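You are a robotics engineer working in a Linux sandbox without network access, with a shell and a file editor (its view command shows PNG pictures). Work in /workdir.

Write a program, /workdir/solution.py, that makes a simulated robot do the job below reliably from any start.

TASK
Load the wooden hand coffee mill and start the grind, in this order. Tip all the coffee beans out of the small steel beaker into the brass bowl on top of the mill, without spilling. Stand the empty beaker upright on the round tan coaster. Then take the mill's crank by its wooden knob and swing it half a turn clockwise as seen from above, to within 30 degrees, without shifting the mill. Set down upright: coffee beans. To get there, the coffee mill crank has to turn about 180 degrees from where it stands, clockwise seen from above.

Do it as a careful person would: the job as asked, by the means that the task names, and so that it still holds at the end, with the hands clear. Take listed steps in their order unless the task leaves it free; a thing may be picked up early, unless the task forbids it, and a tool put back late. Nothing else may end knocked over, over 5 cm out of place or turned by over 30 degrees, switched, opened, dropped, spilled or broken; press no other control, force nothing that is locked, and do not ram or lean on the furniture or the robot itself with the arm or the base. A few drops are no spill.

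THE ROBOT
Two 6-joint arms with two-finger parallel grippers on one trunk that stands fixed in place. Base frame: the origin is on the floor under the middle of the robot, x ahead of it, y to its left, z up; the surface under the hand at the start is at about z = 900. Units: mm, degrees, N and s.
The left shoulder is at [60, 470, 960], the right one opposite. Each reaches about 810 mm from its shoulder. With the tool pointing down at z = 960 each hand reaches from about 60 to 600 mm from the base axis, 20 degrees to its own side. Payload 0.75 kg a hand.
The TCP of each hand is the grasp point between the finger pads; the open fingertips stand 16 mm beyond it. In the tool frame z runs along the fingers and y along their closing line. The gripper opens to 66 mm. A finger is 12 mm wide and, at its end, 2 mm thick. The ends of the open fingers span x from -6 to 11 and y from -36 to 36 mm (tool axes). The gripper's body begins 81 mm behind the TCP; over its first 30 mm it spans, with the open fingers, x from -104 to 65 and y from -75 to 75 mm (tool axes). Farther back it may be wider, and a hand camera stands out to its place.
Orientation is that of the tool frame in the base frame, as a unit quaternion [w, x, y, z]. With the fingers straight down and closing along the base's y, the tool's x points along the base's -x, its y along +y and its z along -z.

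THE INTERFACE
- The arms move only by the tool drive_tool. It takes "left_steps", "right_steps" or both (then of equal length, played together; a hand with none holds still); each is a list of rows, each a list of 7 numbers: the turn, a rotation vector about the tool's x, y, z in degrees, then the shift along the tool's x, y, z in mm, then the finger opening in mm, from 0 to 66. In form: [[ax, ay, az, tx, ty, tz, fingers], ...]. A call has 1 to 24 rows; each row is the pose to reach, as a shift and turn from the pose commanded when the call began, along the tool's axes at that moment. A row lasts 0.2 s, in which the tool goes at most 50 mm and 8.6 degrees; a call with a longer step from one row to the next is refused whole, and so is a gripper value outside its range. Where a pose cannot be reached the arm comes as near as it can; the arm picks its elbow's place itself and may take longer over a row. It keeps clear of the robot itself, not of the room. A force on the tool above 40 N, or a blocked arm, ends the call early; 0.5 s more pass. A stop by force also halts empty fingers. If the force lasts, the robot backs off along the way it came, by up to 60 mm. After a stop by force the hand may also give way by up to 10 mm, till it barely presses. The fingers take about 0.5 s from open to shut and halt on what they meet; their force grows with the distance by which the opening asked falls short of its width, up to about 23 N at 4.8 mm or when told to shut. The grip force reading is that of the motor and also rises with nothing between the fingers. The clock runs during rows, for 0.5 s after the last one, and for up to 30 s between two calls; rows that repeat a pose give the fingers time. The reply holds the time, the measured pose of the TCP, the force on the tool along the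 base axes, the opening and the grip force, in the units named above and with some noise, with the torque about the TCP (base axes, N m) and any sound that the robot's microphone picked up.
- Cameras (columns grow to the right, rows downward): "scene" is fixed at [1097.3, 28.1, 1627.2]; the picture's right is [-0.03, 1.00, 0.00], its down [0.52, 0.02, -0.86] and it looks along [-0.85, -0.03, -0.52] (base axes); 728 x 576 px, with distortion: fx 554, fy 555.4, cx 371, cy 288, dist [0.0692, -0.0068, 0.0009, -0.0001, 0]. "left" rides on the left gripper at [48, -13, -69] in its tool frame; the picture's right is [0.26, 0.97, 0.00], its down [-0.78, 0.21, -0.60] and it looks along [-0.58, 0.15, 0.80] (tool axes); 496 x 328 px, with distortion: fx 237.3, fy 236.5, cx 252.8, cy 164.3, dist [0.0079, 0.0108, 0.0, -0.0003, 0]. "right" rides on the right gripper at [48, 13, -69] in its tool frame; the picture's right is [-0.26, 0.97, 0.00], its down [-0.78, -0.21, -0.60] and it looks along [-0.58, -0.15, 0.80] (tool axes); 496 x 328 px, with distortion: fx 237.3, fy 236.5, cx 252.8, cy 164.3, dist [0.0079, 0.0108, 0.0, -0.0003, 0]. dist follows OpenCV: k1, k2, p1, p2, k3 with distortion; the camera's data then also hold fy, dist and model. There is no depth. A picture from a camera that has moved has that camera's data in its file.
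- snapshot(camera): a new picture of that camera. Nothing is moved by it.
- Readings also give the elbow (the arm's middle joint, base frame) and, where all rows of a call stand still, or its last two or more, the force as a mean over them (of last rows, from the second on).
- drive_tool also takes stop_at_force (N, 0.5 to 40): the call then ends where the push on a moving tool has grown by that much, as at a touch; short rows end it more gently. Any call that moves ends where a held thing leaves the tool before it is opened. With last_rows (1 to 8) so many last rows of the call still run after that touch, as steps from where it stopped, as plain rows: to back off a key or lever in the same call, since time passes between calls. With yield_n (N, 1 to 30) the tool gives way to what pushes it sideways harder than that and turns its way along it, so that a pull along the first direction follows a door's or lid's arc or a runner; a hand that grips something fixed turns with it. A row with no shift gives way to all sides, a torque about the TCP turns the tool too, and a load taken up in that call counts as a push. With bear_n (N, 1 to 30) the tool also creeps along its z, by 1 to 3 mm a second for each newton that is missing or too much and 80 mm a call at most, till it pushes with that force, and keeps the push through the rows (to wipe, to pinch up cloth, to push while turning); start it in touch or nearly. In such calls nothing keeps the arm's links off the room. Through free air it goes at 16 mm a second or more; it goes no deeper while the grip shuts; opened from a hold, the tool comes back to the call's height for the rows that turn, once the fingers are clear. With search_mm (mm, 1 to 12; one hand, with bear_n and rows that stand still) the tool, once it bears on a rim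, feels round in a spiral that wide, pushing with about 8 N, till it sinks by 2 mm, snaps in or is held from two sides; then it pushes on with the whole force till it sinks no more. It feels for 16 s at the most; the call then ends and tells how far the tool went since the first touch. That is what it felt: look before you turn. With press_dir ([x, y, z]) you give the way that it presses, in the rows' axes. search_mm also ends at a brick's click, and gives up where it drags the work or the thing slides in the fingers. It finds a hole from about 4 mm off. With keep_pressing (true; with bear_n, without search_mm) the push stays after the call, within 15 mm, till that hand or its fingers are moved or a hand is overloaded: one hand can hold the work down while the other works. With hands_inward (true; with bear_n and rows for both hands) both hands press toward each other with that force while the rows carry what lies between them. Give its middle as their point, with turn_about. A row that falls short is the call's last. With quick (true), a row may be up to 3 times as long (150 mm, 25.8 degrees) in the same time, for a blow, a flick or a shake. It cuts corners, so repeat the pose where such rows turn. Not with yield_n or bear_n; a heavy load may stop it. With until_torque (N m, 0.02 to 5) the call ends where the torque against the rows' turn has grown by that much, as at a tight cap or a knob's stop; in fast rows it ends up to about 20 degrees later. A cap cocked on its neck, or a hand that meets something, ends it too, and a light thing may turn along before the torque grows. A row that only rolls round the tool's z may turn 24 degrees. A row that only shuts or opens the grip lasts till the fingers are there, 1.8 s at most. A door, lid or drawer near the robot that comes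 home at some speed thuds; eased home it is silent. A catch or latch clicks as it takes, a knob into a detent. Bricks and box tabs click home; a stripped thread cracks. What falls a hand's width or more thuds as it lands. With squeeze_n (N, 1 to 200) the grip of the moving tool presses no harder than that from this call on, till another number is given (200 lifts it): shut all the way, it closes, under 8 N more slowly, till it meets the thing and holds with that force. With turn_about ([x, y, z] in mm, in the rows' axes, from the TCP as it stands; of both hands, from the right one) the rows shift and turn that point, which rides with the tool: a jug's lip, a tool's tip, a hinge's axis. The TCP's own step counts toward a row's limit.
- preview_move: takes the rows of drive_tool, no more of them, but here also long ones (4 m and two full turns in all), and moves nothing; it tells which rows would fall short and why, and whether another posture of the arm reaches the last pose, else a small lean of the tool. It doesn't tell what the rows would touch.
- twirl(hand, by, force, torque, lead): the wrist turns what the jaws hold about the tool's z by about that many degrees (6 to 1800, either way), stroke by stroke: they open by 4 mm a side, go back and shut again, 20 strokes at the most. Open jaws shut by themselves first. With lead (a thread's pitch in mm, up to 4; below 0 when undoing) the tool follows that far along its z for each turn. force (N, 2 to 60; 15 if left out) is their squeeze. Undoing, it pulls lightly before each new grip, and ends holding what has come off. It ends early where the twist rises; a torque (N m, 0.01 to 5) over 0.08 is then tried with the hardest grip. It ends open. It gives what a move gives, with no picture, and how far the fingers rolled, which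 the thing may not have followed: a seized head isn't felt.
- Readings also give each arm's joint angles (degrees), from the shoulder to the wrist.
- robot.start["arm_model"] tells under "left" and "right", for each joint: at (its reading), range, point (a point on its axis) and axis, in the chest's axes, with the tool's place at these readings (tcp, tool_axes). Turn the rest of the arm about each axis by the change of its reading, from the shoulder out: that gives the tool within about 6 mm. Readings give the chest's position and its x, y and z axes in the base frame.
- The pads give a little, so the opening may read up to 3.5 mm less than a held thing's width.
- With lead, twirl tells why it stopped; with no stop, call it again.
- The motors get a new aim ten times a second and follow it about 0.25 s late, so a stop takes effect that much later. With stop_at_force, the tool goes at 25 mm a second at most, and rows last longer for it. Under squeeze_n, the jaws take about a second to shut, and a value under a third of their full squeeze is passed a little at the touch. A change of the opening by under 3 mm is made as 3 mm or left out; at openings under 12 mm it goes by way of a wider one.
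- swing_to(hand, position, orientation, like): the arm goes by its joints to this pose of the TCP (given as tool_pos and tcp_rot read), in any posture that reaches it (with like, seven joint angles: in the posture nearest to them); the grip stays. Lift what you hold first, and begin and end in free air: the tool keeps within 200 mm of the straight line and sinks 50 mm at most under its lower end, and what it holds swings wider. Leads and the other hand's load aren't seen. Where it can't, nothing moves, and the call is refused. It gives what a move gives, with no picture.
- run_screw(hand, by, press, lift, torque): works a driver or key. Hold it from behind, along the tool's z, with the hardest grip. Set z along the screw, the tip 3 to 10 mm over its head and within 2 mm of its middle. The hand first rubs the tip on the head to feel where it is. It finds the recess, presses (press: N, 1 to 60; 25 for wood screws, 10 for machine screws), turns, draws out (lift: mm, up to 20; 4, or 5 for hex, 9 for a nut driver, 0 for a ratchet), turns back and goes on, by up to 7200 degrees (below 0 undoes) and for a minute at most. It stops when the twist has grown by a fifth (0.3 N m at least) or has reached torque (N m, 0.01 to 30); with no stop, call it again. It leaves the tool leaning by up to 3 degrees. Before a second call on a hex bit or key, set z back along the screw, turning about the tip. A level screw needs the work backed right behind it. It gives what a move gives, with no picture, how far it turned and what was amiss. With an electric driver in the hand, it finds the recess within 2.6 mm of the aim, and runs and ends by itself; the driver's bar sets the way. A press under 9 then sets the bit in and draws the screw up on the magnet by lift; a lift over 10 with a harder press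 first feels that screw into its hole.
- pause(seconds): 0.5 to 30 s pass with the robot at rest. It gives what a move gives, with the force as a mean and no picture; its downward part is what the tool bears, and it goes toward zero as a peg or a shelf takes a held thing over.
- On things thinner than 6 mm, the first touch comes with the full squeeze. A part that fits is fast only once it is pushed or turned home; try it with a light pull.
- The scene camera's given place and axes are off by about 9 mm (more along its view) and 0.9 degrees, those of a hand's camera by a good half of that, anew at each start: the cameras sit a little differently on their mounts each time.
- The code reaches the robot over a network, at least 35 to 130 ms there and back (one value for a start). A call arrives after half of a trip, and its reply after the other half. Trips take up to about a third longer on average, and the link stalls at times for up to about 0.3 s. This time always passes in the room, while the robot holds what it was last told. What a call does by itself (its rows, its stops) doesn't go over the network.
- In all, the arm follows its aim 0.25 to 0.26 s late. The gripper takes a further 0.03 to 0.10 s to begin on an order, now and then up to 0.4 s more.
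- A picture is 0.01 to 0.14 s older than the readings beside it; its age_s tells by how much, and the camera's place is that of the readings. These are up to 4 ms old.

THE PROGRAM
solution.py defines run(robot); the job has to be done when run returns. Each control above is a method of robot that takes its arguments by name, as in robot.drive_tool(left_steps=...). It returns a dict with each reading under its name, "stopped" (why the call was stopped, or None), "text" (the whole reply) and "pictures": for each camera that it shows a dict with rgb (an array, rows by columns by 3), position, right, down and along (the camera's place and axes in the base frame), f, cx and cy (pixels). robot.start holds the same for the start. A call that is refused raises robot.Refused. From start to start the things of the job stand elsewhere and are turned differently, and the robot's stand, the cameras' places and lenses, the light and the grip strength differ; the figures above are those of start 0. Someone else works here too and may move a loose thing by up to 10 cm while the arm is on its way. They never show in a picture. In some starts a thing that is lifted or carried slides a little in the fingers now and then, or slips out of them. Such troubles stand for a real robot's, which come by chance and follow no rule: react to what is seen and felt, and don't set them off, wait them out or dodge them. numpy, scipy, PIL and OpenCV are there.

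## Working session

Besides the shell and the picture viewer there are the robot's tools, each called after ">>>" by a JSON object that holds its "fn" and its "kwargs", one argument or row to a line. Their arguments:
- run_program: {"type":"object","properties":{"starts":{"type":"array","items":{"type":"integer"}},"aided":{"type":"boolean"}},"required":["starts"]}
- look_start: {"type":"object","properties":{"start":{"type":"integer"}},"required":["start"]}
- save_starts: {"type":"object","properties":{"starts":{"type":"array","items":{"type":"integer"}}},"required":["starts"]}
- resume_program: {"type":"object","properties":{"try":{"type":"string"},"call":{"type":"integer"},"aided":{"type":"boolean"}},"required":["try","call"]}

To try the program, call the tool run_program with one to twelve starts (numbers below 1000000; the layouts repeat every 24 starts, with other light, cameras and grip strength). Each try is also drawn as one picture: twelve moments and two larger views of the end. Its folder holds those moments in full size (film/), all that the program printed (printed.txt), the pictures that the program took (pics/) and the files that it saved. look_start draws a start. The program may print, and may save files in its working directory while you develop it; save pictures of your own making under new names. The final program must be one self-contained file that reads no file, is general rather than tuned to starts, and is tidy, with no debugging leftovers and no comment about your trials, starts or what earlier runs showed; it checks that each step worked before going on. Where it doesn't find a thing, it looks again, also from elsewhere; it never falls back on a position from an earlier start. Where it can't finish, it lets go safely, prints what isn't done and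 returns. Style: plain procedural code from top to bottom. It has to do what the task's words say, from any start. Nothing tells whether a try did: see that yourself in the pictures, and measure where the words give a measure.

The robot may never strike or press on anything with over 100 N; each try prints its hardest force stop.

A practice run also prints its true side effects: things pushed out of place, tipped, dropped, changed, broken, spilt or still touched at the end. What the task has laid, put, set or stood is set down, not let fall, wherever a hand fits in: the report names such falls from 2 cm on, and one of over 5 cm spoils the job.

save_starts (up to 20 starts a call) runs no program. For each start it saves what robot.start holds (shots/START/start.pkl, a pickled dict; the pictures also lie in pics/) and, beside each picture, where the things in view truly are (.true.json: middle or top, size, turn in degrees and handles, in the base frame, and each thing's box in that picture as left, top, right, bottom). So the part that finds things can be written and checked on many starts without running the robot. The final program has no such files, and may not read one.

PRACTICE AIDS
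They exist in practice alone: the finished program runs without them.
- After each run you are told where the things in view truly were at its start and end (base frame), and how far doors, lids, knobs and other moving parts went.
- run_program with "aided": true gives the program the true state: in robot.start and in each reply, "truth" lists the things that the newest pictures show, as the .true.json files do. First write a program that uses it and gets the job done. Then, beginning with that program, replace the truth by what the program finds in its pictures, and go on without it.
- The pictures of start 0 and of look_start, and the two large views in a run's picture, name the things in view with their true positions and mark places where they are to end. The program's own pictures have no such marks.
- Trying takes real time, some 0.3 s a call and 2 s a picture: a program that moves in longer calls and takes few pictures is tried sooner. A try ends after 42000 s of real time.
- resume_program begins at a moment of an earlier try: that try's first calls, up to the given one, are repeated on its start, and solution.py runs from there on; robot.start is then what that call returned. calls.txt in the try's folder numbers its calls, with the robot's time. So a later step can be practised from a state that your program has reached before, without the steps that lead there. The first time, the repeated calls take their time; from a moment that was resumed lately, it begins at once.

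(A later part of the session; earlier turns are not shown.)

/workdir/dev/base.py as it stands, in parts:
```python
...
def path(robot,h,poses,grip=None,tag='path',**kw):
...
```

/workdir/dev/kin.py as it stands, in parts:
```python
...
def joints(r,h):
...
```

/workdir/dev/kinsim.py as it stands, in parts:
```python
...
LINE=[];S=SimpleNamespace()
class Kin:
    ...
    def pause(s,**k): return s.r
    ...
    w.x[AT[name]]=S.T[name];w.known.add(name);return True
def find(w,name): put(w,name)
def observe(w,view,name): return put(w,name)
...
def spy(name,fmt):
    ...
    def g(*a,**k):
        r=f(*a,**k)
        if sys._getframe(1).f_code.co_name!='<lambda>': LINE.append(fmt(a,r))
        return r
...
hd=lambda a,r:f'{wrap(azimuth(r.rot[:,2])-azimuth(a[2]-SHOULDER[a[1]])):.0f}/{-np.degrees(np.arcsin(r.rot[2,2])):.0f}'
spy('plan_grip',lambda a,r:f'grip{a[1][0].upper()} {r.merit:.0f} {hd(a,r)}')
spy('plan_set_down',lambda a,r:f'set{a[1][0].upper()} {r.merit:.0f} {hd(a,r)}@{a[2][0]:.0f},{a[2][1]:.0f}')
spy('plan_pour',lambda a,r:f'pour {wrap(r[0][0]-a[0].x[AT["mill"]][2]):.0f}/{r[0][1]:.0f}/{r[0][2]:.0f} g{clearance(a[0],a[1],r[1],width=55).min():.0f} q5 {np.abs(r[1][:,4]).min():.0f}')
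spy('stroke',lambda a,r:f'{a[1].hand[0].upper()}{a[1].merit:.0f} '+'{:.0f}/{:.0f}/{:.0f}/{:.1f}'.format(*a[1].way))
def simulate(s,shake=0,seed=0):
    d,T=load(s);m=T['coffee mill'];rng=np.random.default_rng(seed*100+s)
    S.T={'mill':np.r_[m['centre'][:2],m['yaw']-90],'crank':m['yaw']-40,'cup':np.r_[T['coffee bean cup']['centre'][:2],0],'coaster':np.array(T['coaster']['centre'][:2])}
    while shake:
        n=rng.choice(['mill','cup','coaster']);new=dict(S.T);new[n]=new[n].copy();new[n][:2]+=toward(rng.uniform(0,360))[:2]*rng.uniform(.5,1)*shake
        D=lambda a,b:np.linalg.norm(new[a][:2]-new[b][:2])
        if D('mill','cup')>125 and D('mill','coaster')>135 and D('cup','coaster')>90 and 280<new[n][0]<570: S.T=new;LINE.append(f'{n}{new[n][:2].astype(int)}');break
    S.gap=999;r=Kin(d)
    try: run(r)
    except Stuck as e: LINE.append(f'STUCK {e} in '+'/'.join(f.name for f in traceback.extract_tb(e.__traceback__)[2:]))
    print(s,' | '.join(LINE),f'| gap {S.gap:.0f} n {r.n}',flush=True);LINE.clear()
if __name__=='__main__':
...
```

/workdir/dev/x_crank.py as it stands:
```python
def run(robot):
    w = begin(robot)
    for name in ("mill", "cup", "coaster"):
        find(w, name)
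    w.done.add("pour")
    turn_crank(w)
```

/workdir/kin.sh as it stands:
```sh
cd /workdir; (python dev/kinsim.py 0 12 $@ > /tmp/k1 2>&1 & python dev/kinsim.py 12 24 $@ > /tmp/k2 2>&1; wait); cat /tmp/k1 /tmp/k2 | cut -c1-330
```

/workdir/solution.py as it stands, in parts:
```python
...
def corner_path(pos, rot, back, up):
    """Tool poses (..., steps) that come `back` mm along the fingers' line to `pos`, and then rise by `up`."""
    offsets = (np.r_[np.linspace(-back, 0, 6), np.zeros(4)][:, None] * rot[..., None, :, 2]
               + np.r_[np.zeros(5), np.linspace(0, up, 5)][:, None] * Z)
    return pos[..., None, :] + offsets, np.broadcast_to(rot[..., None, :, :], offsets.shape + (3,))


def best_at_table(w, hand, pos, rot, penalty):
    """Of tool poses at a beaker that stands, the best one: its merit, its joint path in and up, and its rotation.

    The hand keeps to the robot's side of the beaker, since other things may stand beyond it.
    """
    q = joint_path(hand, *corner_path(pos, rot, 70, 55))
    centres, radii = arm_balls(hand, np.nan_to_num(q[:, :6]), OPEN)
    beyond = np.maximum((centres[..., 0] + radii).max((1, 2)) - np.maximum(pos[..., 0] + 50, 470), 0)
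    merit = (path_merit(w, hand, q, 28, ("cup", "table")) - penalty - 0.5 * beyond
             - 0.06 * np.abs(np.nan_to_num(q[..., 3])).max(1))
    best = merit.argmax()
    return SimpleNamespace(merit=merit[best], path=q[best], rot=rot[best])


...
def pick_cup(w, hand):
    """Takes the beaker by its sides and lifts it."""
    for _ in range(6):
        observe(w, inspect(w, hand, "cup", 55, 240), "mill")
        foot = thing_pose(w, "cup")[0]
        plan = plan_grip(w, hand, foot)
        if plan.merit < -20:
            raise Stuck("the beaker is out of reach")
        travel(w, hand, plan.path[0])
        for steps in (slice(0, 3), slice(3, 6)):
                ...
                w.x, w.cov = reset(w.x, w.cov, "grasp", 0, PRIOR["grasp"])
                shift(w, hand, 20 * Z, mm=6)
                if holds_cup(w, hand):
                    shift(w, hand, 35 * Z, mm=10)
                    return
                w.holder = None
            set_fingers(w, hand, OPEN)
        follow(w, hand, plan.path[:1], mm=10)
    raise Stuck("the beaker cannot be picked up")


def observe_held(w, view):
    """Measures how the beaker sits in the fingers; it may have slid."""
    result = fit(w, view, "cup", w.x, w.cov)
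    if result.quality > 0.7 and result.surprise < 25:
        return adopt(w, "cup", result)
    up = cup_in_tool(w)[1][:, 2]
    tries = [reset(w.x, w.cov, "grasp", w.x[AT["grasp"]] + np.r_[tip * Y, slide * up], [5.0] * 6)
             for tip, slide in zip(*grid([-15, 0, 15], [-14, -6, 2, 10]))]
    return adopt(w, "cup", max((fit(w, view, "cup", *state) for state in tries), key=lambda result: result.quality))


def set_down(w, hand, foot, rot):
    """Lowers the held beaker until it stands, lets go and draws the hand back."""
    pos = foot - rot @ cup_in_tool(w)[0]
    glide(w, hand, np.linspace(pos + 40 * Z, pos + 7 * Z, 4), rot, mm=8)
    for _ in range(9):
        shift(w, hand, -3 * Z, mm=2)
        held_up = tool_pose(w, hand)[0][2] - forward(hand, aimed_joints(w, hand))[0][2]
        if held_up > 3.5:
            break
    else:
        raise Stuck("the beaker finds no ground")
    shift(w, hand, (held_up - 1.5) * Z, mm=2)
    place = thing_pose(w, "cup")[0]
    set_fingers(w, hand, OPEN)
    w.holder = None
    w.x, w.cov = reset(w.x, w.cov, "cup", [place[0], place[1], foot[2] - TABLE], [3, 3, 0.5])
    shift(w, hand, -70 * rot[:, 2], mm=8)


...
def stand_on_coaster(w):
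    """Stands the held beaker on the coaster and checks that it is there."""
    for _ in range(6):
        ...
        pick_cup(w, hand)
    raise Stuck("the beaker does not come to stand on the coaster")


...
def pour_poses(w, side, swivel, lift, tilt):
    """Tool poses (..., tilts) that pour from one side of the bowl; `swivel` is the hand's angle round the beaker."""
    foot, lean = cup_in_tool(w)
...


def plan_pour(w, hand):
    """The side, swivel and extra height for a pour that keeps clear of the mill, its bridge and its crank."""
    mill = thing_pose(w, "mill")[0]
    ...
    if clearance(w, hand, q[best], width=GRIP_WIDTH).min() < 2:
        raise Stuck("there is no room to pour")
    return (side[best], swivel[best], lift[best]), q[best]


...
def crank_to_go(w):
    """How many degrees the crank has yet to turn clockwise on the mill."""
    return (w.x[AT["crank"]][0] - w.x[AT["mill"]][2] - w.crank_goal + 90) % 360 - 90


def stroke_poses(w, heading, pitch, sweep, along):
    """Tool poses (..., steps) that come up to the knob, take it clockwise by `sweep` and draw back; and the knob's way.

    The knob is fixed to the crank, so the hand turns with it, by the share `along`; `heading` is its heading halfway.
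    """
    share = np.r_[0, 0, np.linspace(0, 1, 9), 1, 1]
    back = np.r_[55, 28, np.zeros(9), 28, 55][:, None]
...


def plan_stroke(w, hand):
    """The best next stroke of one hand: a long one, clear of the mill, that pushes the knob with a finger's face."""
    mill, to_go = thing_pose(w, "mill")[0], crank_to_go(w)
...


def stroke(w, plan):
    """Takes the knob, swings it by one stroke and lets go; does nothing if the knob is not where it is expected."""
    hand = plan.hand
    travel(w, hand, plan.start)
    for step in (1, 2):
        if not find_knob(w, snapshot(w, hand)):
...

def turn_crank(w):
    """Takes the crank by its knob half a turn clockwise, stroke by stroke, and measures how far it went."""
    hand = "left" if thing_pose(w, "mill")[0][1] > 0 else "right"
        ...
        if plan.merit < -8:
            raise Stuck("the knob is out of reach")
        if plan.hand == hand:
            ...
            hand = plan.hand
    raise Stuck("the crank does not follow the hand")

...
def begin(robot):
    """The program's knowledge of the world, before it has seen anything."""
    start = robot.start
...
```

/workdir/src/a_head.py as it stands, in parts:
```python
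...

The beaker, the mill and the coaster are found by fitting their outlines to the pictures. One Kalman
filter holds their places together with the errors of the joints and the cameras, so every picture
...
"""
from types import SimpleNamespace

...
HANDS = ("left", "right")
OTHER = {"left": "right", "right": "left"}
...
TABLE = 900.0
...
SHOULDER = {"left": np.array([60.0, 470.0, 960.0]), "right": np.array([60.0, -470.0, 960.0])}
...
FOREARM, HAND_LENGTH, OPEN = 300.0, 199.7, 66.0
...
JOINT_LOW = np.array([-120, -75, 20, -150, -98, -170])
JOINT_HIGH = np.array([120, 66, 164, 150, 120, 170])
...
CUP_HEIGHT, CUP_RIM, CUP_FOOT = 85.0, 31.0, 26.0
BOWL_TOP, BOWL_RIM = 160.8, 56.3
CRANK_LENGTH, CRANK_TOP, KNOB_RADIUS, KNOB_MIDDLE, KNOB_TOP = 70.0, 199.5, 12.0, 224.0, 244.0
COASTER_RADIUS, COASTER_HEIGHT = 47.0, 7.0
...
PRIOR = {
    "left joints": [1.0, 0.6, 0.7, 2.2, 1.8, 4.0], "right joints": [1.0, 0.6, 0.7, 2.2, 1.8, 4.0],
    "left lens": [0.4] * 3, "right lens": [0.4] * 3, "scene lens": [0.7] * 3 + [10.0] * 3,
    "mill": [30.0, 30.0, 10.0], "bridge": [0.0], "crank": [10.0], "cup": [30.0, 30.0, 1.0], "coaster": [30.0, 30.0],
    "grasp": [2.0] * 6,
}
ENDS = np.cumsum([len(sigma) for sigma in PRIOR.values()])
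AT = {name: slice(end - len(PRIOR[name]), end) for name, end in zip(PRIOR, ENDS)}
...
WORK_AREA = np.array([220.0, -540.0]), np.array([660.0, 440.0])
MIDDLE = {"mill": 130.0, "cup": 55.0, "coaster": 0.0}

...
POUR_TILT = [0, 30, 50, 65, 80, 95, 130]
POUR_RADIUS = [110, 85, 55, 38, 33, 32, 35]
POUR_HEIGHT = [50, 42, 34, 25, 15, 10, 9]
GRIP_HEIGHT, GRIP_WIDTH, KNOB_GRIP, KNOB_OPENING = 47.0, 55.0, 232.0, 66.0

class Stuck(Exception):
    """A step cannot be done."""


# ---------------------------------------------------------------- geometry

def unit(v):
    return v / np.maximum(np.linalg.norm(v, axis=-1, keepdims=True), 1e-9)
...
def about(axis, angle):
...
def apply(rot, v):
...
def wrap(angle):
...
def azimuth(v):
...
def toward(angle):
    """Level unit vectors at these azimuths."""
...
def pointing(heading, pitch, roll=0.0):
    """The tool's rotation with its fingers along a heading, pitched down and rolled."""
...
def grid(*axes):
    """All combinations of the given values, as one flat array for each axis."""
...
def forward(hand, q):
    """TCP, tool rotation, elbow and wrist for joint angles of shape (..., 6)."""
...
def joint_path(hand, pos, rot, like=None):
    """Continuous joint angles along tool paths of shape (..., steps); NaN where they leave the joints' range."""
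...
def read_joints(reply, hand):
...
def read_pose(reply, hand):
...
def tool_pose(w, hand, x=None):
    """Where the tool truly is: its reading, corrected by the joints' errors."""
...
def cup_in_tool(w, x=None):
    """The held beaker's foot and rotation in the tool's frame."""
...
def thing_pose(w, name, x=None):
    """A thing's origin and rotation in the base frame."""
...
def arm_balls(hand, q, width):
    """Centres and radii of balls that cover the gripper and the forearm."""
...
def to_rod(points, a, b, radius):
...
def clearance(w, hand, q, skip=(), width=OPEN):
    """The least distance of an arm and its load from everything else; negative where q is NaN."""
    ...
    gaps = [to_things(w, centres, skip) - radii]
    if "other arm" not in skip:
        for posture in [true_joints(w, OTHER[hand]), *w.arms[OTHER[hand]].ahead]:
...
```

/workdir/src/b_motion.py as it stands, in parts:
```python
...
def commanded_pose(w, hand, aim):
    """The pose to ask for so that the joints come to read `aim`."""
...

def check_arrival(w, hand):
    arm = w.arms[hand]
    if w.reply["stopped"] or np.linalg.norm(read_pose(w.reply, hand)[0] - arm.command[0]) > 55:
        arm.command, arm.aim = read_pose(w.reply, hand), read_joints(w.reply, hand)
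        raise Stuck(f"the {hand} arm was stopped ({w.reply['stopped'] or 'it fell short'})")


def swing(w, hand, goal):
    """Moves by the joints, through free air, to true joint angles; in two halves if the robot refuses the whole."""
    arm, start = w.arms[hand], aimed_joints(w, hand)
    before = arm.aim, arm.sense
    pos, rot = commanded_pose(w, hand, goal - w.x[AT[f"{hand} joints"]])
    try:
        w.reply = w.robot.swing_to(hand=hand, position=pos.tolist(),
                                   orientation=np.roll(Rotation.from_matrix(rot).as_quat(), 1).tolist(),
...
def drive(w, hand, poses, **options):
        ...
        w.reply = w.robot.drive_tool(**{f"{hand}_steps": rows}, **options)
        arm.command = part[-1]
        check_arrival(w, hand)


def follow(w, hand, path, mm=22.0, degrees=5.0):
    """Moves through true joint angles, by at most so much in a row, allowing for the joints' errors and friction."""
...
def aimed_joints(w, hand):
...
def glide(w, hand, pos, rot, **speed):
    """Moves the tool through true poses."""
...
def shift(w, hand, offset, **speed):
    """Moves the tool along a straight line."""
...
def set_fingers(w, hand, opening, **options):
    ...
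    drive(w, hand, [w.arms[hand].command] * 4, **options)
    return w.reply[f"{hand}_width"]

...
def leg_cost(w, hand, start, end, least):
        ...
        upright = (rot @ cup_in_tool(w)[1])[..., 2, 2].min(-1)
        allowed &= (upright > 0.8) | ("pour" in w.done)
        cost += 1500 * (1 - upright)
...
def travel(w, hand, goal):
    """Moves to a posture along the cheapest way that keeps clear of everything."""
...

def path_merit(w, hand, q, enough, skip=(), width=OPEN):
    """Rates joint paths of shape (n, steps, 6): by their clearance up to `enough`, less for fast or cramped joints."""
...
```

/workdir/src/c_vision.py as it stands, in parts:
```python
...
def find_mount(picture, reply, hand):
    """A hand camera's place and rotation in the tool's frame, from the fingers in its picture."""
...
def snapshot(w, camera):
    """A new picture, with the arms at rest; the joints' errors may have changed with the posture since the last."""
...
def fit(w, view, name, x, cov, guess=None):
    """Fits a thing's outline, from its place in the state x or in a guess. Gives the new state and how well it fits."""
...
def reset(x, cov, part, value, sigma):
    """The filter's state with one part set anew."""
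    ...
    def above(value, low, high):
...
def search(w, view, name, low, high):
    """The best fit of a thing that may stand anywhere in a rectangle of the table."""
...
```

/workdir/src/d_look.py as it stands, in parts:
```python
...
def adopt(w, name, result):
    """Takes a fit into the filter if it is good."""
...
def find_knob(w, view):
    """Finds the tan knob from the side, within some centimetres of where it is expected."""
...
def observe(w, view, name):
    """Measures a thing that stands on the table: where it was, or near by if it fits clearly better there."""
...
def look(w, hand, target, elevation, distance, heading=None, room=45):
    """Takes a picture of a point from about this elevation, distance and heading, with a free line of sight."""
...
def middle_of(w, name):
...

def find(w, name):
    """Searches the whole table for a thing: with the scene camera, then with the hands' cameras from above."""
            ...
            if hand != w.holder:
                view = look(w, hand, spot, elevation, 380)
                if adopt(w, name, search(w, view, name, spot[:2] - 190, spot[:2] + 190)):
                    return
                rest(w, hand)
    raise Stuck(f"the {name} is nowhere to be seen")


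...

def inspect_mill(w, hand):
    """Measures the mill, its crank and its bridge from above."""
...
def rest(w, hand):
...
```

```bash
cd /workdir && cat > src/e_job.py <<'E'


# ---------------------------------------------------------------- the beaker

def corner_path(pos, rot, back, up):
    """Tool poses (..., steps) that come `back` mm along the fingers' line to `pos`, and then rise by `up`."""
    offsets = (np.r_[np.linspace(-back, 0, 6), np.zeros(4)][:, None] * rot[..., None, :, 2]
               + np.r_[np.zeros(5), np.linspace(0, up, 5)][:, None] * Z)
    return pos[..., None, :] + offsets, np.broadcast_to(rot[..., None, :, :], offsets.shape + (3,))


def best_at_table(w, hand, pos, rot, penalty):
    """Of tool poses at a beaker that stands, the best one: its merit, its joint path in and up, and its rotation.

    The hand keeps to the robot's side of the beaker, since other things may stand beyond it.
    """
    q = joint_path(hand, *corner_path(pos, rot, 70, 55))
    centres, radii = arm_balls(hand, np.nan_to_num(q[:, :6]), OPEN)
    beyond = np.maximum((centres[..., 0] + radii).max((1, 2)) - np.maximum(pos[..., 0] + 50, 470), 0)
    merit = (path_merit(w, hand, q, 28, ("cup", "table", "other arm")) - penalty - 0.5 * beyond
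             - 0.06 * np.abs(np.nan_to_num(q[..., 3])).max(1))
    best = merit.argmax()
    return SimpleNamespace(merit=merit[best], path=q[best], rot=rot[best])


def plan_grip(w, hand, foot):
    heading, pitch = grid(azimuth(foot - SHOULDER[hand]) + np.arange(-80, 81, 8), [23, 27, 33, 40])
    return best_at_table(w, hand, foot + GRIP_HEIGHT * Z, pointing(heading, pitch), 0.8 * (pitch - 23))


def plan_set_down(w, hand, foot):
    held, lean = cup_in_tool(w)
    rot = about(Z, azimuth(foot - SHOULDER[hand]) + np.arange(-80, 81, 5) - azimuth(lean[2])) @ lean.T
    return best_at_table(w, hand, foot - rot @ held, rot, 0)


def holds_cup(w, hand):
    return abs(w.reply[f"{hand}_width"] - GRIP_WIDTH) < 9


def pick_cup(w, hand):
    """Takes the beaker by its sides and lifts it."""
    for _ in range(6):
        observe(w, inspect(w, hand, "cup", 55, 240), "mill")
        foot = thing_pose(w, "cup")[0]
        plan = plan_grip(w, hand, foot)
        if plan.merit < -20:
            raise Stuck(f"the beaker is out of the {hand} hand's reach")
        travel(w, hand, plan.path[0])
        for steps in (slice(0, 3), slice(3, 6)):
            if not observe(w, snapshot(w, hand), "cup") or np.linalg.norm(thing_pose(w, "cup")[0] - foot) > 15:
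                break
            line = corner_path(thing_pose(w, "cup")[0] + GRIP_HEIGHT * Z, plan.rot, 70, 0)[0]
            glide(w, hand, line[steps], plan.rot, mm=8)
        else:
            set_fingers(w, hand, 0, squeeze_n=200)
            if holds_cup(w, hand):
                pos, rot = tool_pose(w, hand)
                held = (thing_pose(w, "cup")[0] - pos) @ rot
                w.holder, w.grasp = hand, (held - Y * (held + GRIP_HEIGHT * rot[2])[1], rot.T)
                w.x, w.cov = reset(w.x, w.cov, "grasp", 0, PRIOR["grasp"])
                shift(w, hand, 20 * Z, mm=6)
                return shift(w, hand, 35 * Z, mm=10)
            set_fingers(w, hand, OPEN)
        follow(w, hand, plan.path[:1], mm=10)
    raise Stuck("the beaker cannot be picked up")


def take_cup(w):
    """Gets the beaker into the hand that reaches it best, unless one holds it already."""
    if not w.holder:
        foot = thing_pose(w, "cup")[0]
        hand = max(HANDS, key=lambda each: plan_grip(w, each, foot).merit - 0.03 * np.linalg.norm(foot - SHOULDER[each]))
        rest(w, OTHER[hand])
        pick_cup(w, hand)


def observe_held(w, view):
    """Measures how the beaker sits in the fingers; it may have slid."""
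    result = fit(w, view, "cup", w.x, w.cov)
    if result.quality < 0.7 or result.surprise > 20:
        up = cup_in_tool(w)[1][:, 2]
        for tip, slide in zip(*grid([-15, 0, 15], [-14, -6, 2, 10])):
            state = reset(w.x, w.cov, "grasp", w.x[AT["grasp"]] + np.r_[tip * Y, slide * up], [5.0] * 6)
            result = max(result, fit(w, view, "cup", *state), key=credit)
    return result.share > 0.35 and adopt(w, "cup", result)


def set_down(w, foot, rot):
    """Lowers the held beaker until it stands, lets go and draws the hand back."""
    hand, pos = w.holder, foot - rot @ cup_in_tool(w)[0]
    glide(w, hand, np.linspace(pos + 40 * Z, pos + 8 * Z, 4), rot, mm=8)
    for _ in range(10):
        shift(w, hand, -3 * Z, mm=2)
        held_up = tool_pose(w, hand)[0][2] - forward(hand, aimed_joints(w, hand))[0][2]
        if held_up > 4:
            break
    else:
        raise Stuck("the beaker finds no ground")
    shift(w, hand, (held_up - 2) * Z, mm=2)
    place = thing_pose(w, "cup")[0]
    set_fingers(w, hand, OPEN)
    w.holder = None
    w.x, w.cov = reset(w.x, w.cov, "cup", [place[0], place[1], foot[2] - TABLE], [3, 3, 0.5])
    shift(w, hand, -70 * rot[:, 2], mm=8)


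def put_aside(w, taker):
    """Stands the held beaker on a free spot of the table where the hand `taker` can get it."""
    hand = w.holder
    spots = np.stack(grid([330, 365, 400], np.arange(-225, 226, 25), [TABLE]), 1)
    for name, room in (("mill", 145), ("coaster", 95)):
        spots = spots[np.linalg.norm(spots - thing_pose(w, name)[0], axis=1) > room]
    merits = [min(plan_set_down(w, hand, spot).merit, plan_grip(w, taker, spot).merit) for spot in spots]
    if max(merits) < -10:
        raise Stuck("there is no free spot for the beaker")
    spot = spots[np.argmax(merits - 0.02 * spots[:, 0])]
    plan = plan_set_down(w, hand, spot)
    rest(w, OTHER[hand])
    travel(w, hand, plan.path[-1])
    set_down(w, spot, plan.rot)
    rest(w, hand)


def hand_over(w):
    """Passes the beaker to the other hand by way of the table."""
    taker = OTHER[w.holder]
    put_aside(w, taker)
    pick_cup(w, taker)


# ---------------------------------------------------------------- the pour

def pour_poses(w, side, swivel, lift, tilt):
    """Tool poses (..., tilts) that pour from one side of the bowl; `swivel` is the hand's angle round the beaker."""
    foot, lean = cup_in_tool(w)
    side, swivel, lift = (np.asarray(value, float)[..., None] for value in (side, swivel, lift))
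    lip = (thing_pose(w, "mill")[0] + toward(side) * np.interp(tilt, POUR_TILT, POUR_RADIUS)[:, None]
           + (BOWL_TOP + lift + np.interp(tilt, POUR_TILT, POUR_HEIGHT))[..., None] * Z)
    cup = about(Z, side + 180) @ about(Y, tilt)
    rot = cup @ about(Z, -swivel - azimuth(lean[2])) @ lean.T
    return lip - apply(cup, [CUP_RIM, 0, CUP_HEIGHT]) - apply(rot, foot), rot


def plan_pour(w, hand):
    """The side, swivel and extra height for a pour that keeps clear of the mill, its bridge and its crank."""
    w = SimpleNamespace(**{**vars(w), "holder": hand})
    mill = thing_pose(w, "mill")[0]
    side, swivel, lift = grid(azimuth(SHOULDER[hand] - mill) + np.arange(-120, 121, 10), np.arange(-110, 111, 10),
                              [0, 6, 12])
    q = joint_path(hand, *pour_poses(w, side, swivel, lift, np.linspace(0, POUR_TILT[-1], 11)))
    gap = clearance(w, hand, q, ("other arm",), GRIP_WIDTH).min(1)
    in_the_way = w.x[AT["mill"]][2] + w.x[AT["bridge"]][0], w.x[AT["crank"]][0]
    free = np.min([np.abs(wrap(side - angle)) for angle in in_the_way], 0)
    beyond = np.maximum(forward(hand, np.nan_to_num(q))[3][..., 0].max(1) - mill[0] + 50, 0)
    merit = (np.minimum(gap, 30) - 4 * np.maximum(5 - gap, 0) - awkwardness(q) - 1.2 * lift - 0.03 * beyond
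             + 0.05 * free - 0.2 * np.maximum(65 - free, 0))
    best = merit.argmax()
    return SimpleNamespace(merit=merit[best], gap=gap[best], path=q[best], way=(side[best], swivel[best], lift[best]))


def tip(w, way, tilt, degrees):
    """Tilts the held beaker about its lip, from where it is to this tilt, by so many degrees in a row."""
    now = np.degrees(np.arccos(np.clip(thing_pose(w, "cup")[1][2, 2], -1, 1)))
    tilts = np.linspace(now, tilt, int(abs(tilt - now) / 5) + 2)[1:]
    glide(w, w.holder, *pour_poses(w, *way, tilts), degrees=degrees, mm=8)


def in_line(w, view):
    """Measures the mill and the held beaker in one picture; tells whether the mill still stands where it was."""
    before = thing_pose(w, "mill")[0]
    seen = observe(w, view, "mill")
    observe_held(w, view)
    return seen and np.linalg.norm(thing_pose(w, "mill")[0] - before) < 15


def beans_left(w, view):
    return False


def pour(w, plan):
    """Tips the beans into the bowl while the other hand's camera watches; tells whether the beaker is empty."""
    hand, watcher, side = w.holder, OTHER[w.holder], plan.way[0]
    rest(w, watcher)
    travel(w, hand, plan.path[0])
    w.arms[hand].ahead = plan.path
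    view = look(w, watcher, thing_pose(w, "mill")[0] + BOWL_TOP * Z + 45 * toward(side), 52, 240, side)
    w.arms[hand].ahead = []
    if not in_line(w, view):
        w.known.discard("crank")
        return False
    try:
        for tilt in (45, 70):
            tip(w, plan.way, tilt, 4)
            if not in_line(w, snapshot(w, watcher)):
                w.known.discard("crank")
                return False
        tip(w, plan.way, POUR_TILT[-1], 1.2)
        w.reply = w.robot.pause(seconds=1.5)
        tip(w, plan.way, 45, 4)
        view = snapshot(w, watcher)
        in_line(w, view)
        return not beans_left(w, view)
    finally:
        tip(w, plan.way, 0, 5)


def load_mill(w):
    """Picks up the beaker and empties it into the mill, with the hand that has more room for it."""
    for _ in range(5):
        survey(w)
        take_cup(w)
        if "crank" not in w.known:
            continue
        plan, other = (plan_pour(w, hand) for hand in (w.holder, OTHER[w.holder]))
        if other.gap > 2 and other.merit > plan.merit + 15:
            hand_over(w)
        elif plan.gap < 2:
            raise Stuck("there is no room to pour")
        elif pour(w, plan):
            w.emptied = True
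            return rest(w, OTHER[w.holder])
    raise Stuck("the beaker does not come empty")


# ---------------------------------------------------------------- the coaster

def cup_on_coaster(w):
    return not w.holder and np.linalg.norm(w.x[AT["cup"]][:2] - w.x[AT["coaster"]]) < 14


def stand_on_coaster(w):
    """Stands the beaker on the coaster and checks that it is there."""
    for _ in range(7):
        survey(w)
        take_cup(w)
        hand, watcher = w.holder, OTHER[w.holder]
        top = thing_pose(w, "coaster")[0] + COASTER_HEIGHT * Z
        plan = plan_set_down(w, hand, top)
        if plan.merit < min(12, plan_set_down(w, watcher, top).merit):
            hand_over(w)
            continue
        if plan.merit < -15:
            raise Stuck("the coaster is out of reach")
        rest(w, watcher)
        travel(w, hand, plan.path[-1])
        observe_held(w, inspect(w, watcher, "coaster", 40, 260))
        rest(w, watcher)
        if np.linalg.norm(thing_pose(w, "coaster")[0][:2] - top[:2]) > 20:
            continue
        top = thing_pose(w, "coaster")[0] + COASTER_HEIGHT * Z
        set_down(w, top, plan_set_down(w, hand, top).rot)
        observe(w, inspect(w, hand, "cup", 60, 240), "coaster")
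        if cup_on_coaster(w):
            return rest(w, hand)
    raise Stuck("the beaker does not come to stand on the coaster")


# ---------------------------------------------------------------- the crank

def crank_to_go(w):
    """How many degrees the crank has yet to turn clockwise on the mill."""
    return (w.x[AT["crank"]][0] - w.x[AT["mill"]][2] - w.crank_goal + 90) % 360 - 90


def stroke_poses(w, heading, pitch, sweep, along):
    """Tool poses (..., steps) that come up to the knob, take it clockwise by `sweep` and draw back; and the knob's way.

    The knob is fixed to the crank, so the hand turns with it, by the share `along`; `heading` is its heading halfway.
    The hand bears a little down and outward, which keeps the mill on its feet.
    """
    share = np.r_[0, 0, np.linspace(0, 1, 9), 1, 1]
    bearing = np.interp(share, [0, 0.125, 1], [0, 0.4, 1])[:, None]
    back = np.r_[58, 30, np.full(9, 3), 30, 58][:, None]
    heading, pitch, sweep, along = (np.asarray(value, float)[..., None] for value in (heading, pitch, sweep, along))
    knob = thing_pose(w, "mill")[0] + (CRANK_LENGTH + 2 * bearing) * toward(w.x[AT["crank"]][0] - sweep * share)
    rot = pointing(heading - along * sweep * (share - 0.5), pitch + 0 * share)
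    return knob + (KNOB_GRIP - 9 * bearing) * Z - back * rot[..., 2] - 3 * rot[..., 0], rot, knob


def plan_stroke(w, hand):
    """The best next stroke of one hand: a long one, clear of the mill, that pushes the knob with a finger's face."""
    mill, to_go = thing_pose(w, "mill")[0], crank_to_go(w)
    sweeps = to_go / np.unique(np.ceil(abs(to_go) / np.array([66, 48, 36, 24])))
    heading, pitch, sweep, along = grid(azimuth(mill - SHOULDER[hand]) + np.arange(-70, 71, 7), np.arange(4, 56, 5),
                                        sweeps, [1, 0.7])
    pos, rot, knob = stroke_poses(w, heading, pitch, sweep, along)
    q = joint_path(hand, pos, rot)
    centres, radii = arm_balls(hand, np.nan_to_num(q), OPEN)
    over_crank = (to_rod(centres, mill + 196 * Z, knob[:, :, None] + 196 * Z, 7) - radii).min((1, 2))
    askew = np.abs(np.sin(np.radians(w.x[AT["crank"]][0] - sweep / 2 - heading)))
    merit = (path_merit(w, hand, q, np.minimum(over_crank, 12), ("crank", "other arm")) - 3 * askew
             + np.abs(sweep) * (0.1 - 0.3 * (1 - along)) - 0.02 * np.abs(np.nan_to_num(q[..., 3])).max(1))
    best = merit.argmax()
    return SimpleNamespace(merit=merit[best], hand=hand, start=q[best, 0],
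                           way=(heading[best], pitch[best], sweep[best], along[best]))


def stroke(w, plan):
    """Takes the knob, swings it by one stroke and lets go; does nothing if the knob is not where it is expected.

    The grip is light, so that the fingers slip on the knob before they drag the mill.
    """
    hand = plan.hand
    travel(w, hand, plan.start)
    for step in (1, 2):
        if not find_knob(w, snapshot(w, hand)):
            return follow(w, hand, plan.start[None], mm=8)
        pos, rot, _ = stroke_poses(w, *plan.way)
        glide(w, hand, pos[step:step + 1], rot[step], mm=6)
    if abs(set_fingers(w, hand, 0, squeeze_n=KNOB_SQUEEZE) - 2 * KNOB_RADIUS) < 5:
        with suppress(Stopped):
            glide(w, hand, pos[3:-2], rot[3:-2], mm=4, degrees=3)
        w.x, w.cov = reset(w.x, w.cov, "crank", azimuth(tool_pose(w, hand)[0] - thing_pose(w, "mill")[0]), [5])
    set_fingers(w, hand, OPEN)
    shift(w, hand, -55 * tool_pose(w, hand)[1][:, 2], mm=8)


def turn_crank(w):
    """Takes the crank by its knob half a turn clockwise, stroke by stroke, and measures how far it went."""
    survey(w)
    hand = "left" if thing_pose(w, "mill")[0][1] > 0 else "right"
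    for _ in range(16):
        rest(w, OTHER[hand])
        inspect_mill(w, hand)
        if -20 < crank_to_go(w) < 10:
            return rest(w, hand)
        plan = max((plan_stroke(w, each) for each in HANDS), key=lambda each: each.merit + 2.5 * (each.hand == hand))
        if plan.merit < -12:
            raise Stuck("the knob is out of reach")
        if plan.hand == hand:
            stroke(w, plan)
        hand = plan.hand
    raise Stuck("the crank does not follow the hand")


# ---------------------------------------------------------------- the job

def begin(robot):
    """The program's knowledge of the world, before it has seen anything."""
    start = robot.start
    w = SimpleNamespace(robot=robot, reply=start, x=np.zeros(ENDS[-1]), known=set(), holder=None, grasp=None,
                        cov=np.diag(np.concatenate(list(PRIOR.values())) ** 2), pictured={}, mounts={}, arms={},
                        emptied=False, crank_goal=None)
    for hand in HANDS:
        q = w.pictured[hand] = read_joints(start, hand)
        w.mounts[hand] = find_mount(start["pictures"][hand], start, hand)
        w.arms[hand] = SimpleNamespace(command=None, aim=q, home=q, sense=np.zeros(6), ahead=[], opening=OPEN)
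    return w


def recover(w):
    """After a mishap: notes whether the beaker is still held, and gets the free hands out of the way."""
    if w.holder and not holds_cup(w, w.holder):
        w.holder = None
        w.known.discard("cup")
    for hand in HANDS:
        w.arms[hand].ahead = []
        if hand != w.holder:
            if w.arms[hand].opening < OPEN:
                set_fingers(w, hand, OPEN)
            rest(w, hand)


def run(robot):
    w = begin(robot)
    steps = [(load_mill, "tip the beans into the mill"), (stand_on_coaster, "stand the beaker on the coaster"),
             (turn_crank, "swing the crank half a turn")]
    for _ in range(6):
        try:
            recover(w)
            while steps:
                steps[0][0](w)
                steps.pop(0)
            print("Done: the beans are in the mill, the beaker stands on the coaster and the crank is turned.")
            return
        except (Stuck, robot.Refused) as trouble:
            print(f"Trouble while trying to {steps[0][1]}: {trouble}.")
    with suppress(Stuck, robot.Refused):
        recover(w)
        if w.holder:
            put_aside(w, w.holder)
    print("Not done: " + "; ".join(words for _, words in steps) + ".")
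E
python - <<'E'
def sub(path, old, new):
    s=open(path).read()
    assert old in s, (path, old)
    open(path,'w').write(s.replace(old,new,1))
H='src/a_head.py';M='src/b_motion.py';V='src/c_vision.py';D='src/d_look.py';J='src/e_job.py'
sub(H,'from types import','from contextlib import suppress\nfrom types import')
sub(H,'''    """A step cannot be done."""
''','''    """A step cannot be done."""


class Stopped(Stuck):
    """The robot ended a move early."""
''')
sub(H,'GRIP_HEIGHT, GRIP_WIDTH, KNOB_GRIP, KNOB_OPENING = 47.0, 55.0, 232.0, 66.0','GRIP_HEIGHT, GRIP_WIDTH, KNOB_GRIP, KNOB_SQUEEZE = 47.0, 55.0, 232.0, 2.0')
sub(H,'"coaster": 0.0}','"coaster": 45.0}')
s=open(M).read()
a=s.index('def check_arrival('); b=s.index('def swing(')
s=s[:a]+'''def check_arrival(w, hand):
    """Raises if the move ended early, which leaves the joints free of friction, or if the beaker is lost."""
    arm = w.arms[hand]
    if w.reply["stopped"]:
        arm.aim, arm.sense = read_joints(w.reply, hand), np.zeros(6)
        arm.command = commanded_pose(w, hand, arm.aim)
        raise Stopped(w.reply["stopped"])
    if np.linalg.norm(read_pose(w.reply, hand)[0] - forward(hand, arm.aim)[0]) > 45:
        raise Stuck(f"the {hand} arm fell short")
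    if w.holder == hand and arm.opening < OPEN and not holds_cup(w, hand):
        raise Stuck("the beaker slipped from the fingers")


'''+s[b:]
s=s.replace('''        arm.command = part[-1]
        check_arrival(w, hand)
''','''        arm.command = part[-1]
        if w.reply["stopped"]:
            break
    check_arrival(w, hand)
''')
s=s.replace('("pour" in w.done)','w.emptied')
a=s.index('def path_merit(')
s=s[:a]+'''def awkwardness(q):
    """A penalty for joint paths of shape (n, steps, 6) with fast, cramped or stretched joints."""
    q = np.nan_to_num(q)
    haste = np.maximum(np.abs(np.diff(q, axis=-2)).max((-1, -2), initial=0) - 12, 0)
    straight_wrist = np.maximum(15 - np.abs(q[..., 4]).min(-1), 0)
    cramped = np.maximum(12 - np.minimum(q - JOINT_LOW, JOINT_HIGH - q).min((-1, -2)), 0)
    stretched = np.interp(q[..., 2].min(-1), [24, 36, 50], [30, 6, 0])
    return 0.6 * haste + 0.15 * straight_wrist + 0.3 * cramped + stretched


def path_merit(w, hand, q, enough, skip=()):
    """Rates joint paths by their clearance, up to `enough`, and by their ease."""
    return np.minimum(clearance(w, hand, q, skip).min(-1), enough) - awkwardness(q)
'''
open(M,'w').write(s)
s=open(D).read()
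a=s.index('def find(w'); b=s.index('def inspect_mill(')
s=s[:a]+'''def find(w, name, trust_scene=True):
    """Searches the whole table for a thing: with the scene camera, then with the hands' cameras from above."""
    w.known.discard(name)
    if trust_scene and adopt(w, name, search(w, snapshot(w, "scene"), name, *WORK_AREA)):
        return
    spots = [("left", 400, 180), ("left", 430, 0), ("right", 400, -280), ("right", 430, -50), ("left", 480, 330)]
    for elevation in (70, 50):
        for hand, x, y in spots if name != "cup" else spots[2:] + spots[:2]:
            spot = np.array([x, y, TABLE])
            if hand != w.holder:
                view = look(w, hand, spot, elevation, 380)
                rest(w, hand)
                if adopt(w, name, search(w, view, name, spot[:2] - 190, spot[:2] + 190)):
                    return
    raise Stuck(f"the {name} is nowhere to be seen")


def inspect(w, hand, name, elevation, distance):
    """Looks at a thing from near by until it is seen where it is expected; gives that picture."""
    for attempt in range(6):
        target = middle_of(w, name)
        heading = azimuth(target - SHOULDER[hand]) + (-40, 40)[attempt % 2] if attempt else None
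        view = look(w, hand, target, elevation, distance + 15 * attempt, heading)
        if observe(w, view, name):
            if np.linalg.norm(middle_of(w, name) - target) < 50:
                return view
        elif attempt % 2:
            rest(w, hand)
            find(w, name, trust_scene=attempt == 1)
    raise Stuck(f"the {name} cannot be made out")


'''+s[b:]
s=s.replace('''                view = look(w, hand, spot, elevation, 380)
                rest(w, hand)
                if adopt(w, name, search(w, view, name, spot[:2] - 190, spot[:2] + 190)):
                    return
''','''                view = look(w, hand, spot, elevation, 380)
                found = adopt(w, name, search(w, view, name, spot[:2] - 190, spot[:2] + 190))
                rest(w, hand)
                if found:
                    return
''')
s=s.rstrip()+'''


def survey(w):
    """Finds whatever is not known, with the scene camera first and then from near by."""
    for name in ("mill", "cup", "coaster"):
        if name not in w.known:
            find(w, name)
    if "crank" not in w.known:
        hand = OTHER[w.holder or "right"]
        if not observe(w, inspect_mill(w, hand), "coaster") and hand == "left":
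            inspect(w, hand, "coaster", 60, 260)
        rest(w, hand)
'''
open(D,'w').write(s)
K='dev/kinsim.py'
s=open(K).read()
s=s.replace('def find(w,name): put','def find(w,name,trust_scene=True): put')
s=s.replace("""spy('plan_pour',lambda a,r:f'pour {wrap(r[0][0]-a[0].x[AT["mill"]][2]):.0f}/{r[0][1]:.0f}/{r[0][2]:.0f} g{clearance(a[0],a[1],r[1],width=55).min():.0f} q5 {np.abs(r[1][:,4]).min():.0f}')""",
"""spy('plan_pour',lambda a,r:f'pour{a[1][0].upper()} {r.merit:.0f}')
spy('pour',lambda a,r:f'POUR {wrap(a[1].way[0]-a[0].x[AT["mill"]][2]):.0f}/{a[1].way[1]:.0f}/{a[1].way[2]:.0f} g{a[1].gap:.0f} q3 {a[1].path[:,2].min():.0f}')
spy('hand_over',lambda a,r:'HO')
spy('set_down',lambda a,r:f'down@{a[1][0]:.0f},{a[1][1]:.0f}')
def print(*a,**k):
    if k: __builtins__.print(*a,**k)
    elif not a[0].startswith('Done'): LINE.append(a[0])""")
s=s.replace("if sys._getframe(1).f_code.co_name!='<lambda>'","if sys._getframe(1).f_code.co_name not in ('<lambda>','<listcomp>','put_aside')")
s=s.replace("""f'{a[1].hand[0].upper()}{a[1].merit:.0f} '+'{:.0f}/{:.0f}/{:.0f}/{:.1f}'.format(*a[1].way))""","""f'{a[1].hand[0].upper()}{a[1].merit:.0f}/{a[1].way[2]:.0f}')""")
s=s.replace("""f'set{a[1][0].upper()} {r.merit:.0f} {hd(a,r)}@{a[2][0]:.0f},{a[2][1]:.0f}'""","""f'set{a[1][0].upper()} {r.merit:.0f}'""")
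s=s.replace("' | '.join(LINE)","'|'.join(LINE)")
open(K,'w').write(s)
sub('dev/x_crank.py','w.done.add("pour")','w.emptied = True')
E
time ./kin.sh
```

```text
0 gripR 27 0/23|pourR 7|pourL -44|POUR -65/40/0 g7 q3 54|setR 23|setL 28|setR 23|down@398,158|R15/45|R14/45|R13/45|R15/44 | gap 32 n 83
1 gripR 27 0/23|pourR 6|pourL -99|POUR -83/40/0 g7 q3 51|setR -142|setL 24|gripL 26 0/23|HO|setL 24|setR -142|setL 24|down@332,288|R13/22|R11/23|R14/45|R13/45|R14/44 | gap 28 n 115
2 gripR 26 0/23|pourR 6|pourL -28|POUR -51/40/0 g7 q3 56|setR 23|setL 28|setR 23|down@418,123|R16/60|R14/60|R17/60 | gap 29 n 71
3 gripR 27 0/23|pourR 3|pourL -10|POUR -46/50/0 g5 q3 50|setR 26|setL 28|setR 26|down@306,115|R13/36|R13/48|R13/47|R16/47 | gap 33 n 81
4 gripR 24 -80/23|pourR 3|pourL -7|POUR -48/40/0 g6 q3 56|setR 23|setL 28|setR 23|down@374,183|R16/60|R14/60|R17/60 | gap 28 n 73
5 gripR 28 0/23|pourR -3|pourL -1|POUR -63/60/0 g7 q3 48|setR 23|setL 27|setR 23|down@358,194|R15/60|R13/60|R17/59 | gap 32 n 75
6 gripR 25 -80/23|pourR 7|pourL -22|POUR -58/40/0 g7 q3 60|setR 27|setL 28|setR 27|down@292,65|R16/60|R14/60|R16/60 | gap 28 n 72
7 gripR 28 0/23|pourR 7|pourL -67|POUR -75/40/0 g7 q3 67|setR 24|setL 28|setR 24|down@377,112|R16/60|R15/60|R13/60 | gap 30 n 73
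8 gripR 24 -72/23|pourR 7|pourL -89|POUR -83/30/0 g7 q3 56|setR 24|setL 27|setR 24|down@410,50|R17/60|R15/60|R15/60 | gap 28 n 72
9 gripR 28 0/23|pourR -1|pourL -5|POUR -44/60/0 g4 q3 51|setR -142|setL 27|gripL 27 0/23|HO|setL 27|setR -142|setL 27|down@500,177|L12/36|L11/21|R12/42|R13/41|R15/41 | gap 33 n 117
10 gripR 27 0/23|pourR 5|pourL -47|[swing r gap 2 ends 64 2]|POUR -50/60/0 g7 q3 68|setR 21|setL 27|[swing r gap 2 ends 2 124]|setR 21|down@478,123|R7/22|R12/39|R12/39|R13/39|R15/38 | gap 6 n 93
11 gripR 27 0/23|pourR 5|pourL -11|POUR -51/50/0 g7 q3 54|setR 27|setL 27|setR 27|down@291,13|R13/36|R13/48|R12/48|R16/46 | gap 33 n 81
12 gripR 25 -80/23|pourR 6|pourL -48|POUR -68/30/0 g7 q3 50|setR -142|setL 24|gripL 28 0/23|HO|setL 24|setR -142|setL 24|down@312,261|R17/60|R15/60|R15/60 | gap 28 n 94
13 gripR 28 0/23|pourR 4|pourL -26|POUR -48/50/0 g6 q3 57|setR -142|setL 28|gripL 27 0/23|HO|setL 28|setR -142|setL 28|down@445,233|R14/45|R13/45|R14/44|R16/44 | gap 33 n 104
14 gripR 25 -80/23|pourR 6|pourL -24|POUR -55/30/0 g7 q3 53|setR 20|setL 28|setR 20|down@374,132|R16/60|R15/60|R16/60 | gap 28 n 72
15 gripR 24 -80/23|pourR 4|pourL -13|POUR -48/50/0 g6 q3 51|setR 26|setL 28|setR 26|down@392,166|R12/45|R13/45|R13/44|R16/44 | gap 28 n 85
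16 gripR 26 0/23|pourR 6|pourL -17|POUR -61/50/0 g7 q3 51|setR 26|setL 28|setR 26|down@321,89|R10/22|R13/39|R13/58|R15/58 | gap 29 n 82
17 gripR 24 -80/23|pourR 5|pourL -14|POUR -52/40/0 g7 q3 50|setR -20|setL 27|gripL 28 0/23|HO|setL 27|setR -20|setL 27|down@498,102|R16/60|R14/60|R17/60 | gap 28 n 94
18 gripR 24 -80/23|pourR 5|pourL -13|POUR -48/60/0 g6 q3 54|setR -142|setL 28|gripL 27 0/23|HO|setL 28|setR -142|setL 28|down@416,217|L13/45|L12/34|R11/34|R12/34|R14/33 | gap 23 n 116
19 gripR 26 0/23|pourR -29|pourL -0|gripL 27 0/23|HO|pourL -0|pourR -29|Trouble while trying to tip the beans into the mill: the right hand finds no place to look from.|pourL -0|pourR -29|Trouble while trying to tip the beans into the mill: the right hand finds no place to look from.|pourL -0|pourR -29|Trouble while trying to ti
20 gripR 28 0/23|pourR 5|pourL -47|POUR -70/60/0 g7 q3 52|setR 26|setL 27|setR 26|down@420,74|L5/22|R5/23|R12/23|R12/37|R12/37|R14/36 | gap 22 n 103
21 gripR 27 0/23|pourR 7|pourL -75|POUR -84/30/0 g7 q3 55|setR 22|setL 26|setR 22|down@507,72|R17/60|R15/60|R14/60 | gap 26 n 71
22 gripR 25 -80/23|pourR 5|pourL -102|POUR -84/30/0 g7 q3 54|setR 26|setL 28|setR 26|down@321,108|R16/60|R15/60|R14/60 | gap 28 n 76
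23 gripR 27 0/23|pourR 4|pourL -10|POUR -47/50/0 g6 q3 62|setR -3|setL 28|gripL 28 0/23|HO|setL 28|setR -3|setL 28|down@425,206|R14/45|R13/45|R14/44|R16/44 | gap 33 n 106
real	1m29.948s
user	2m37.968s
sys	0m4.897s
```

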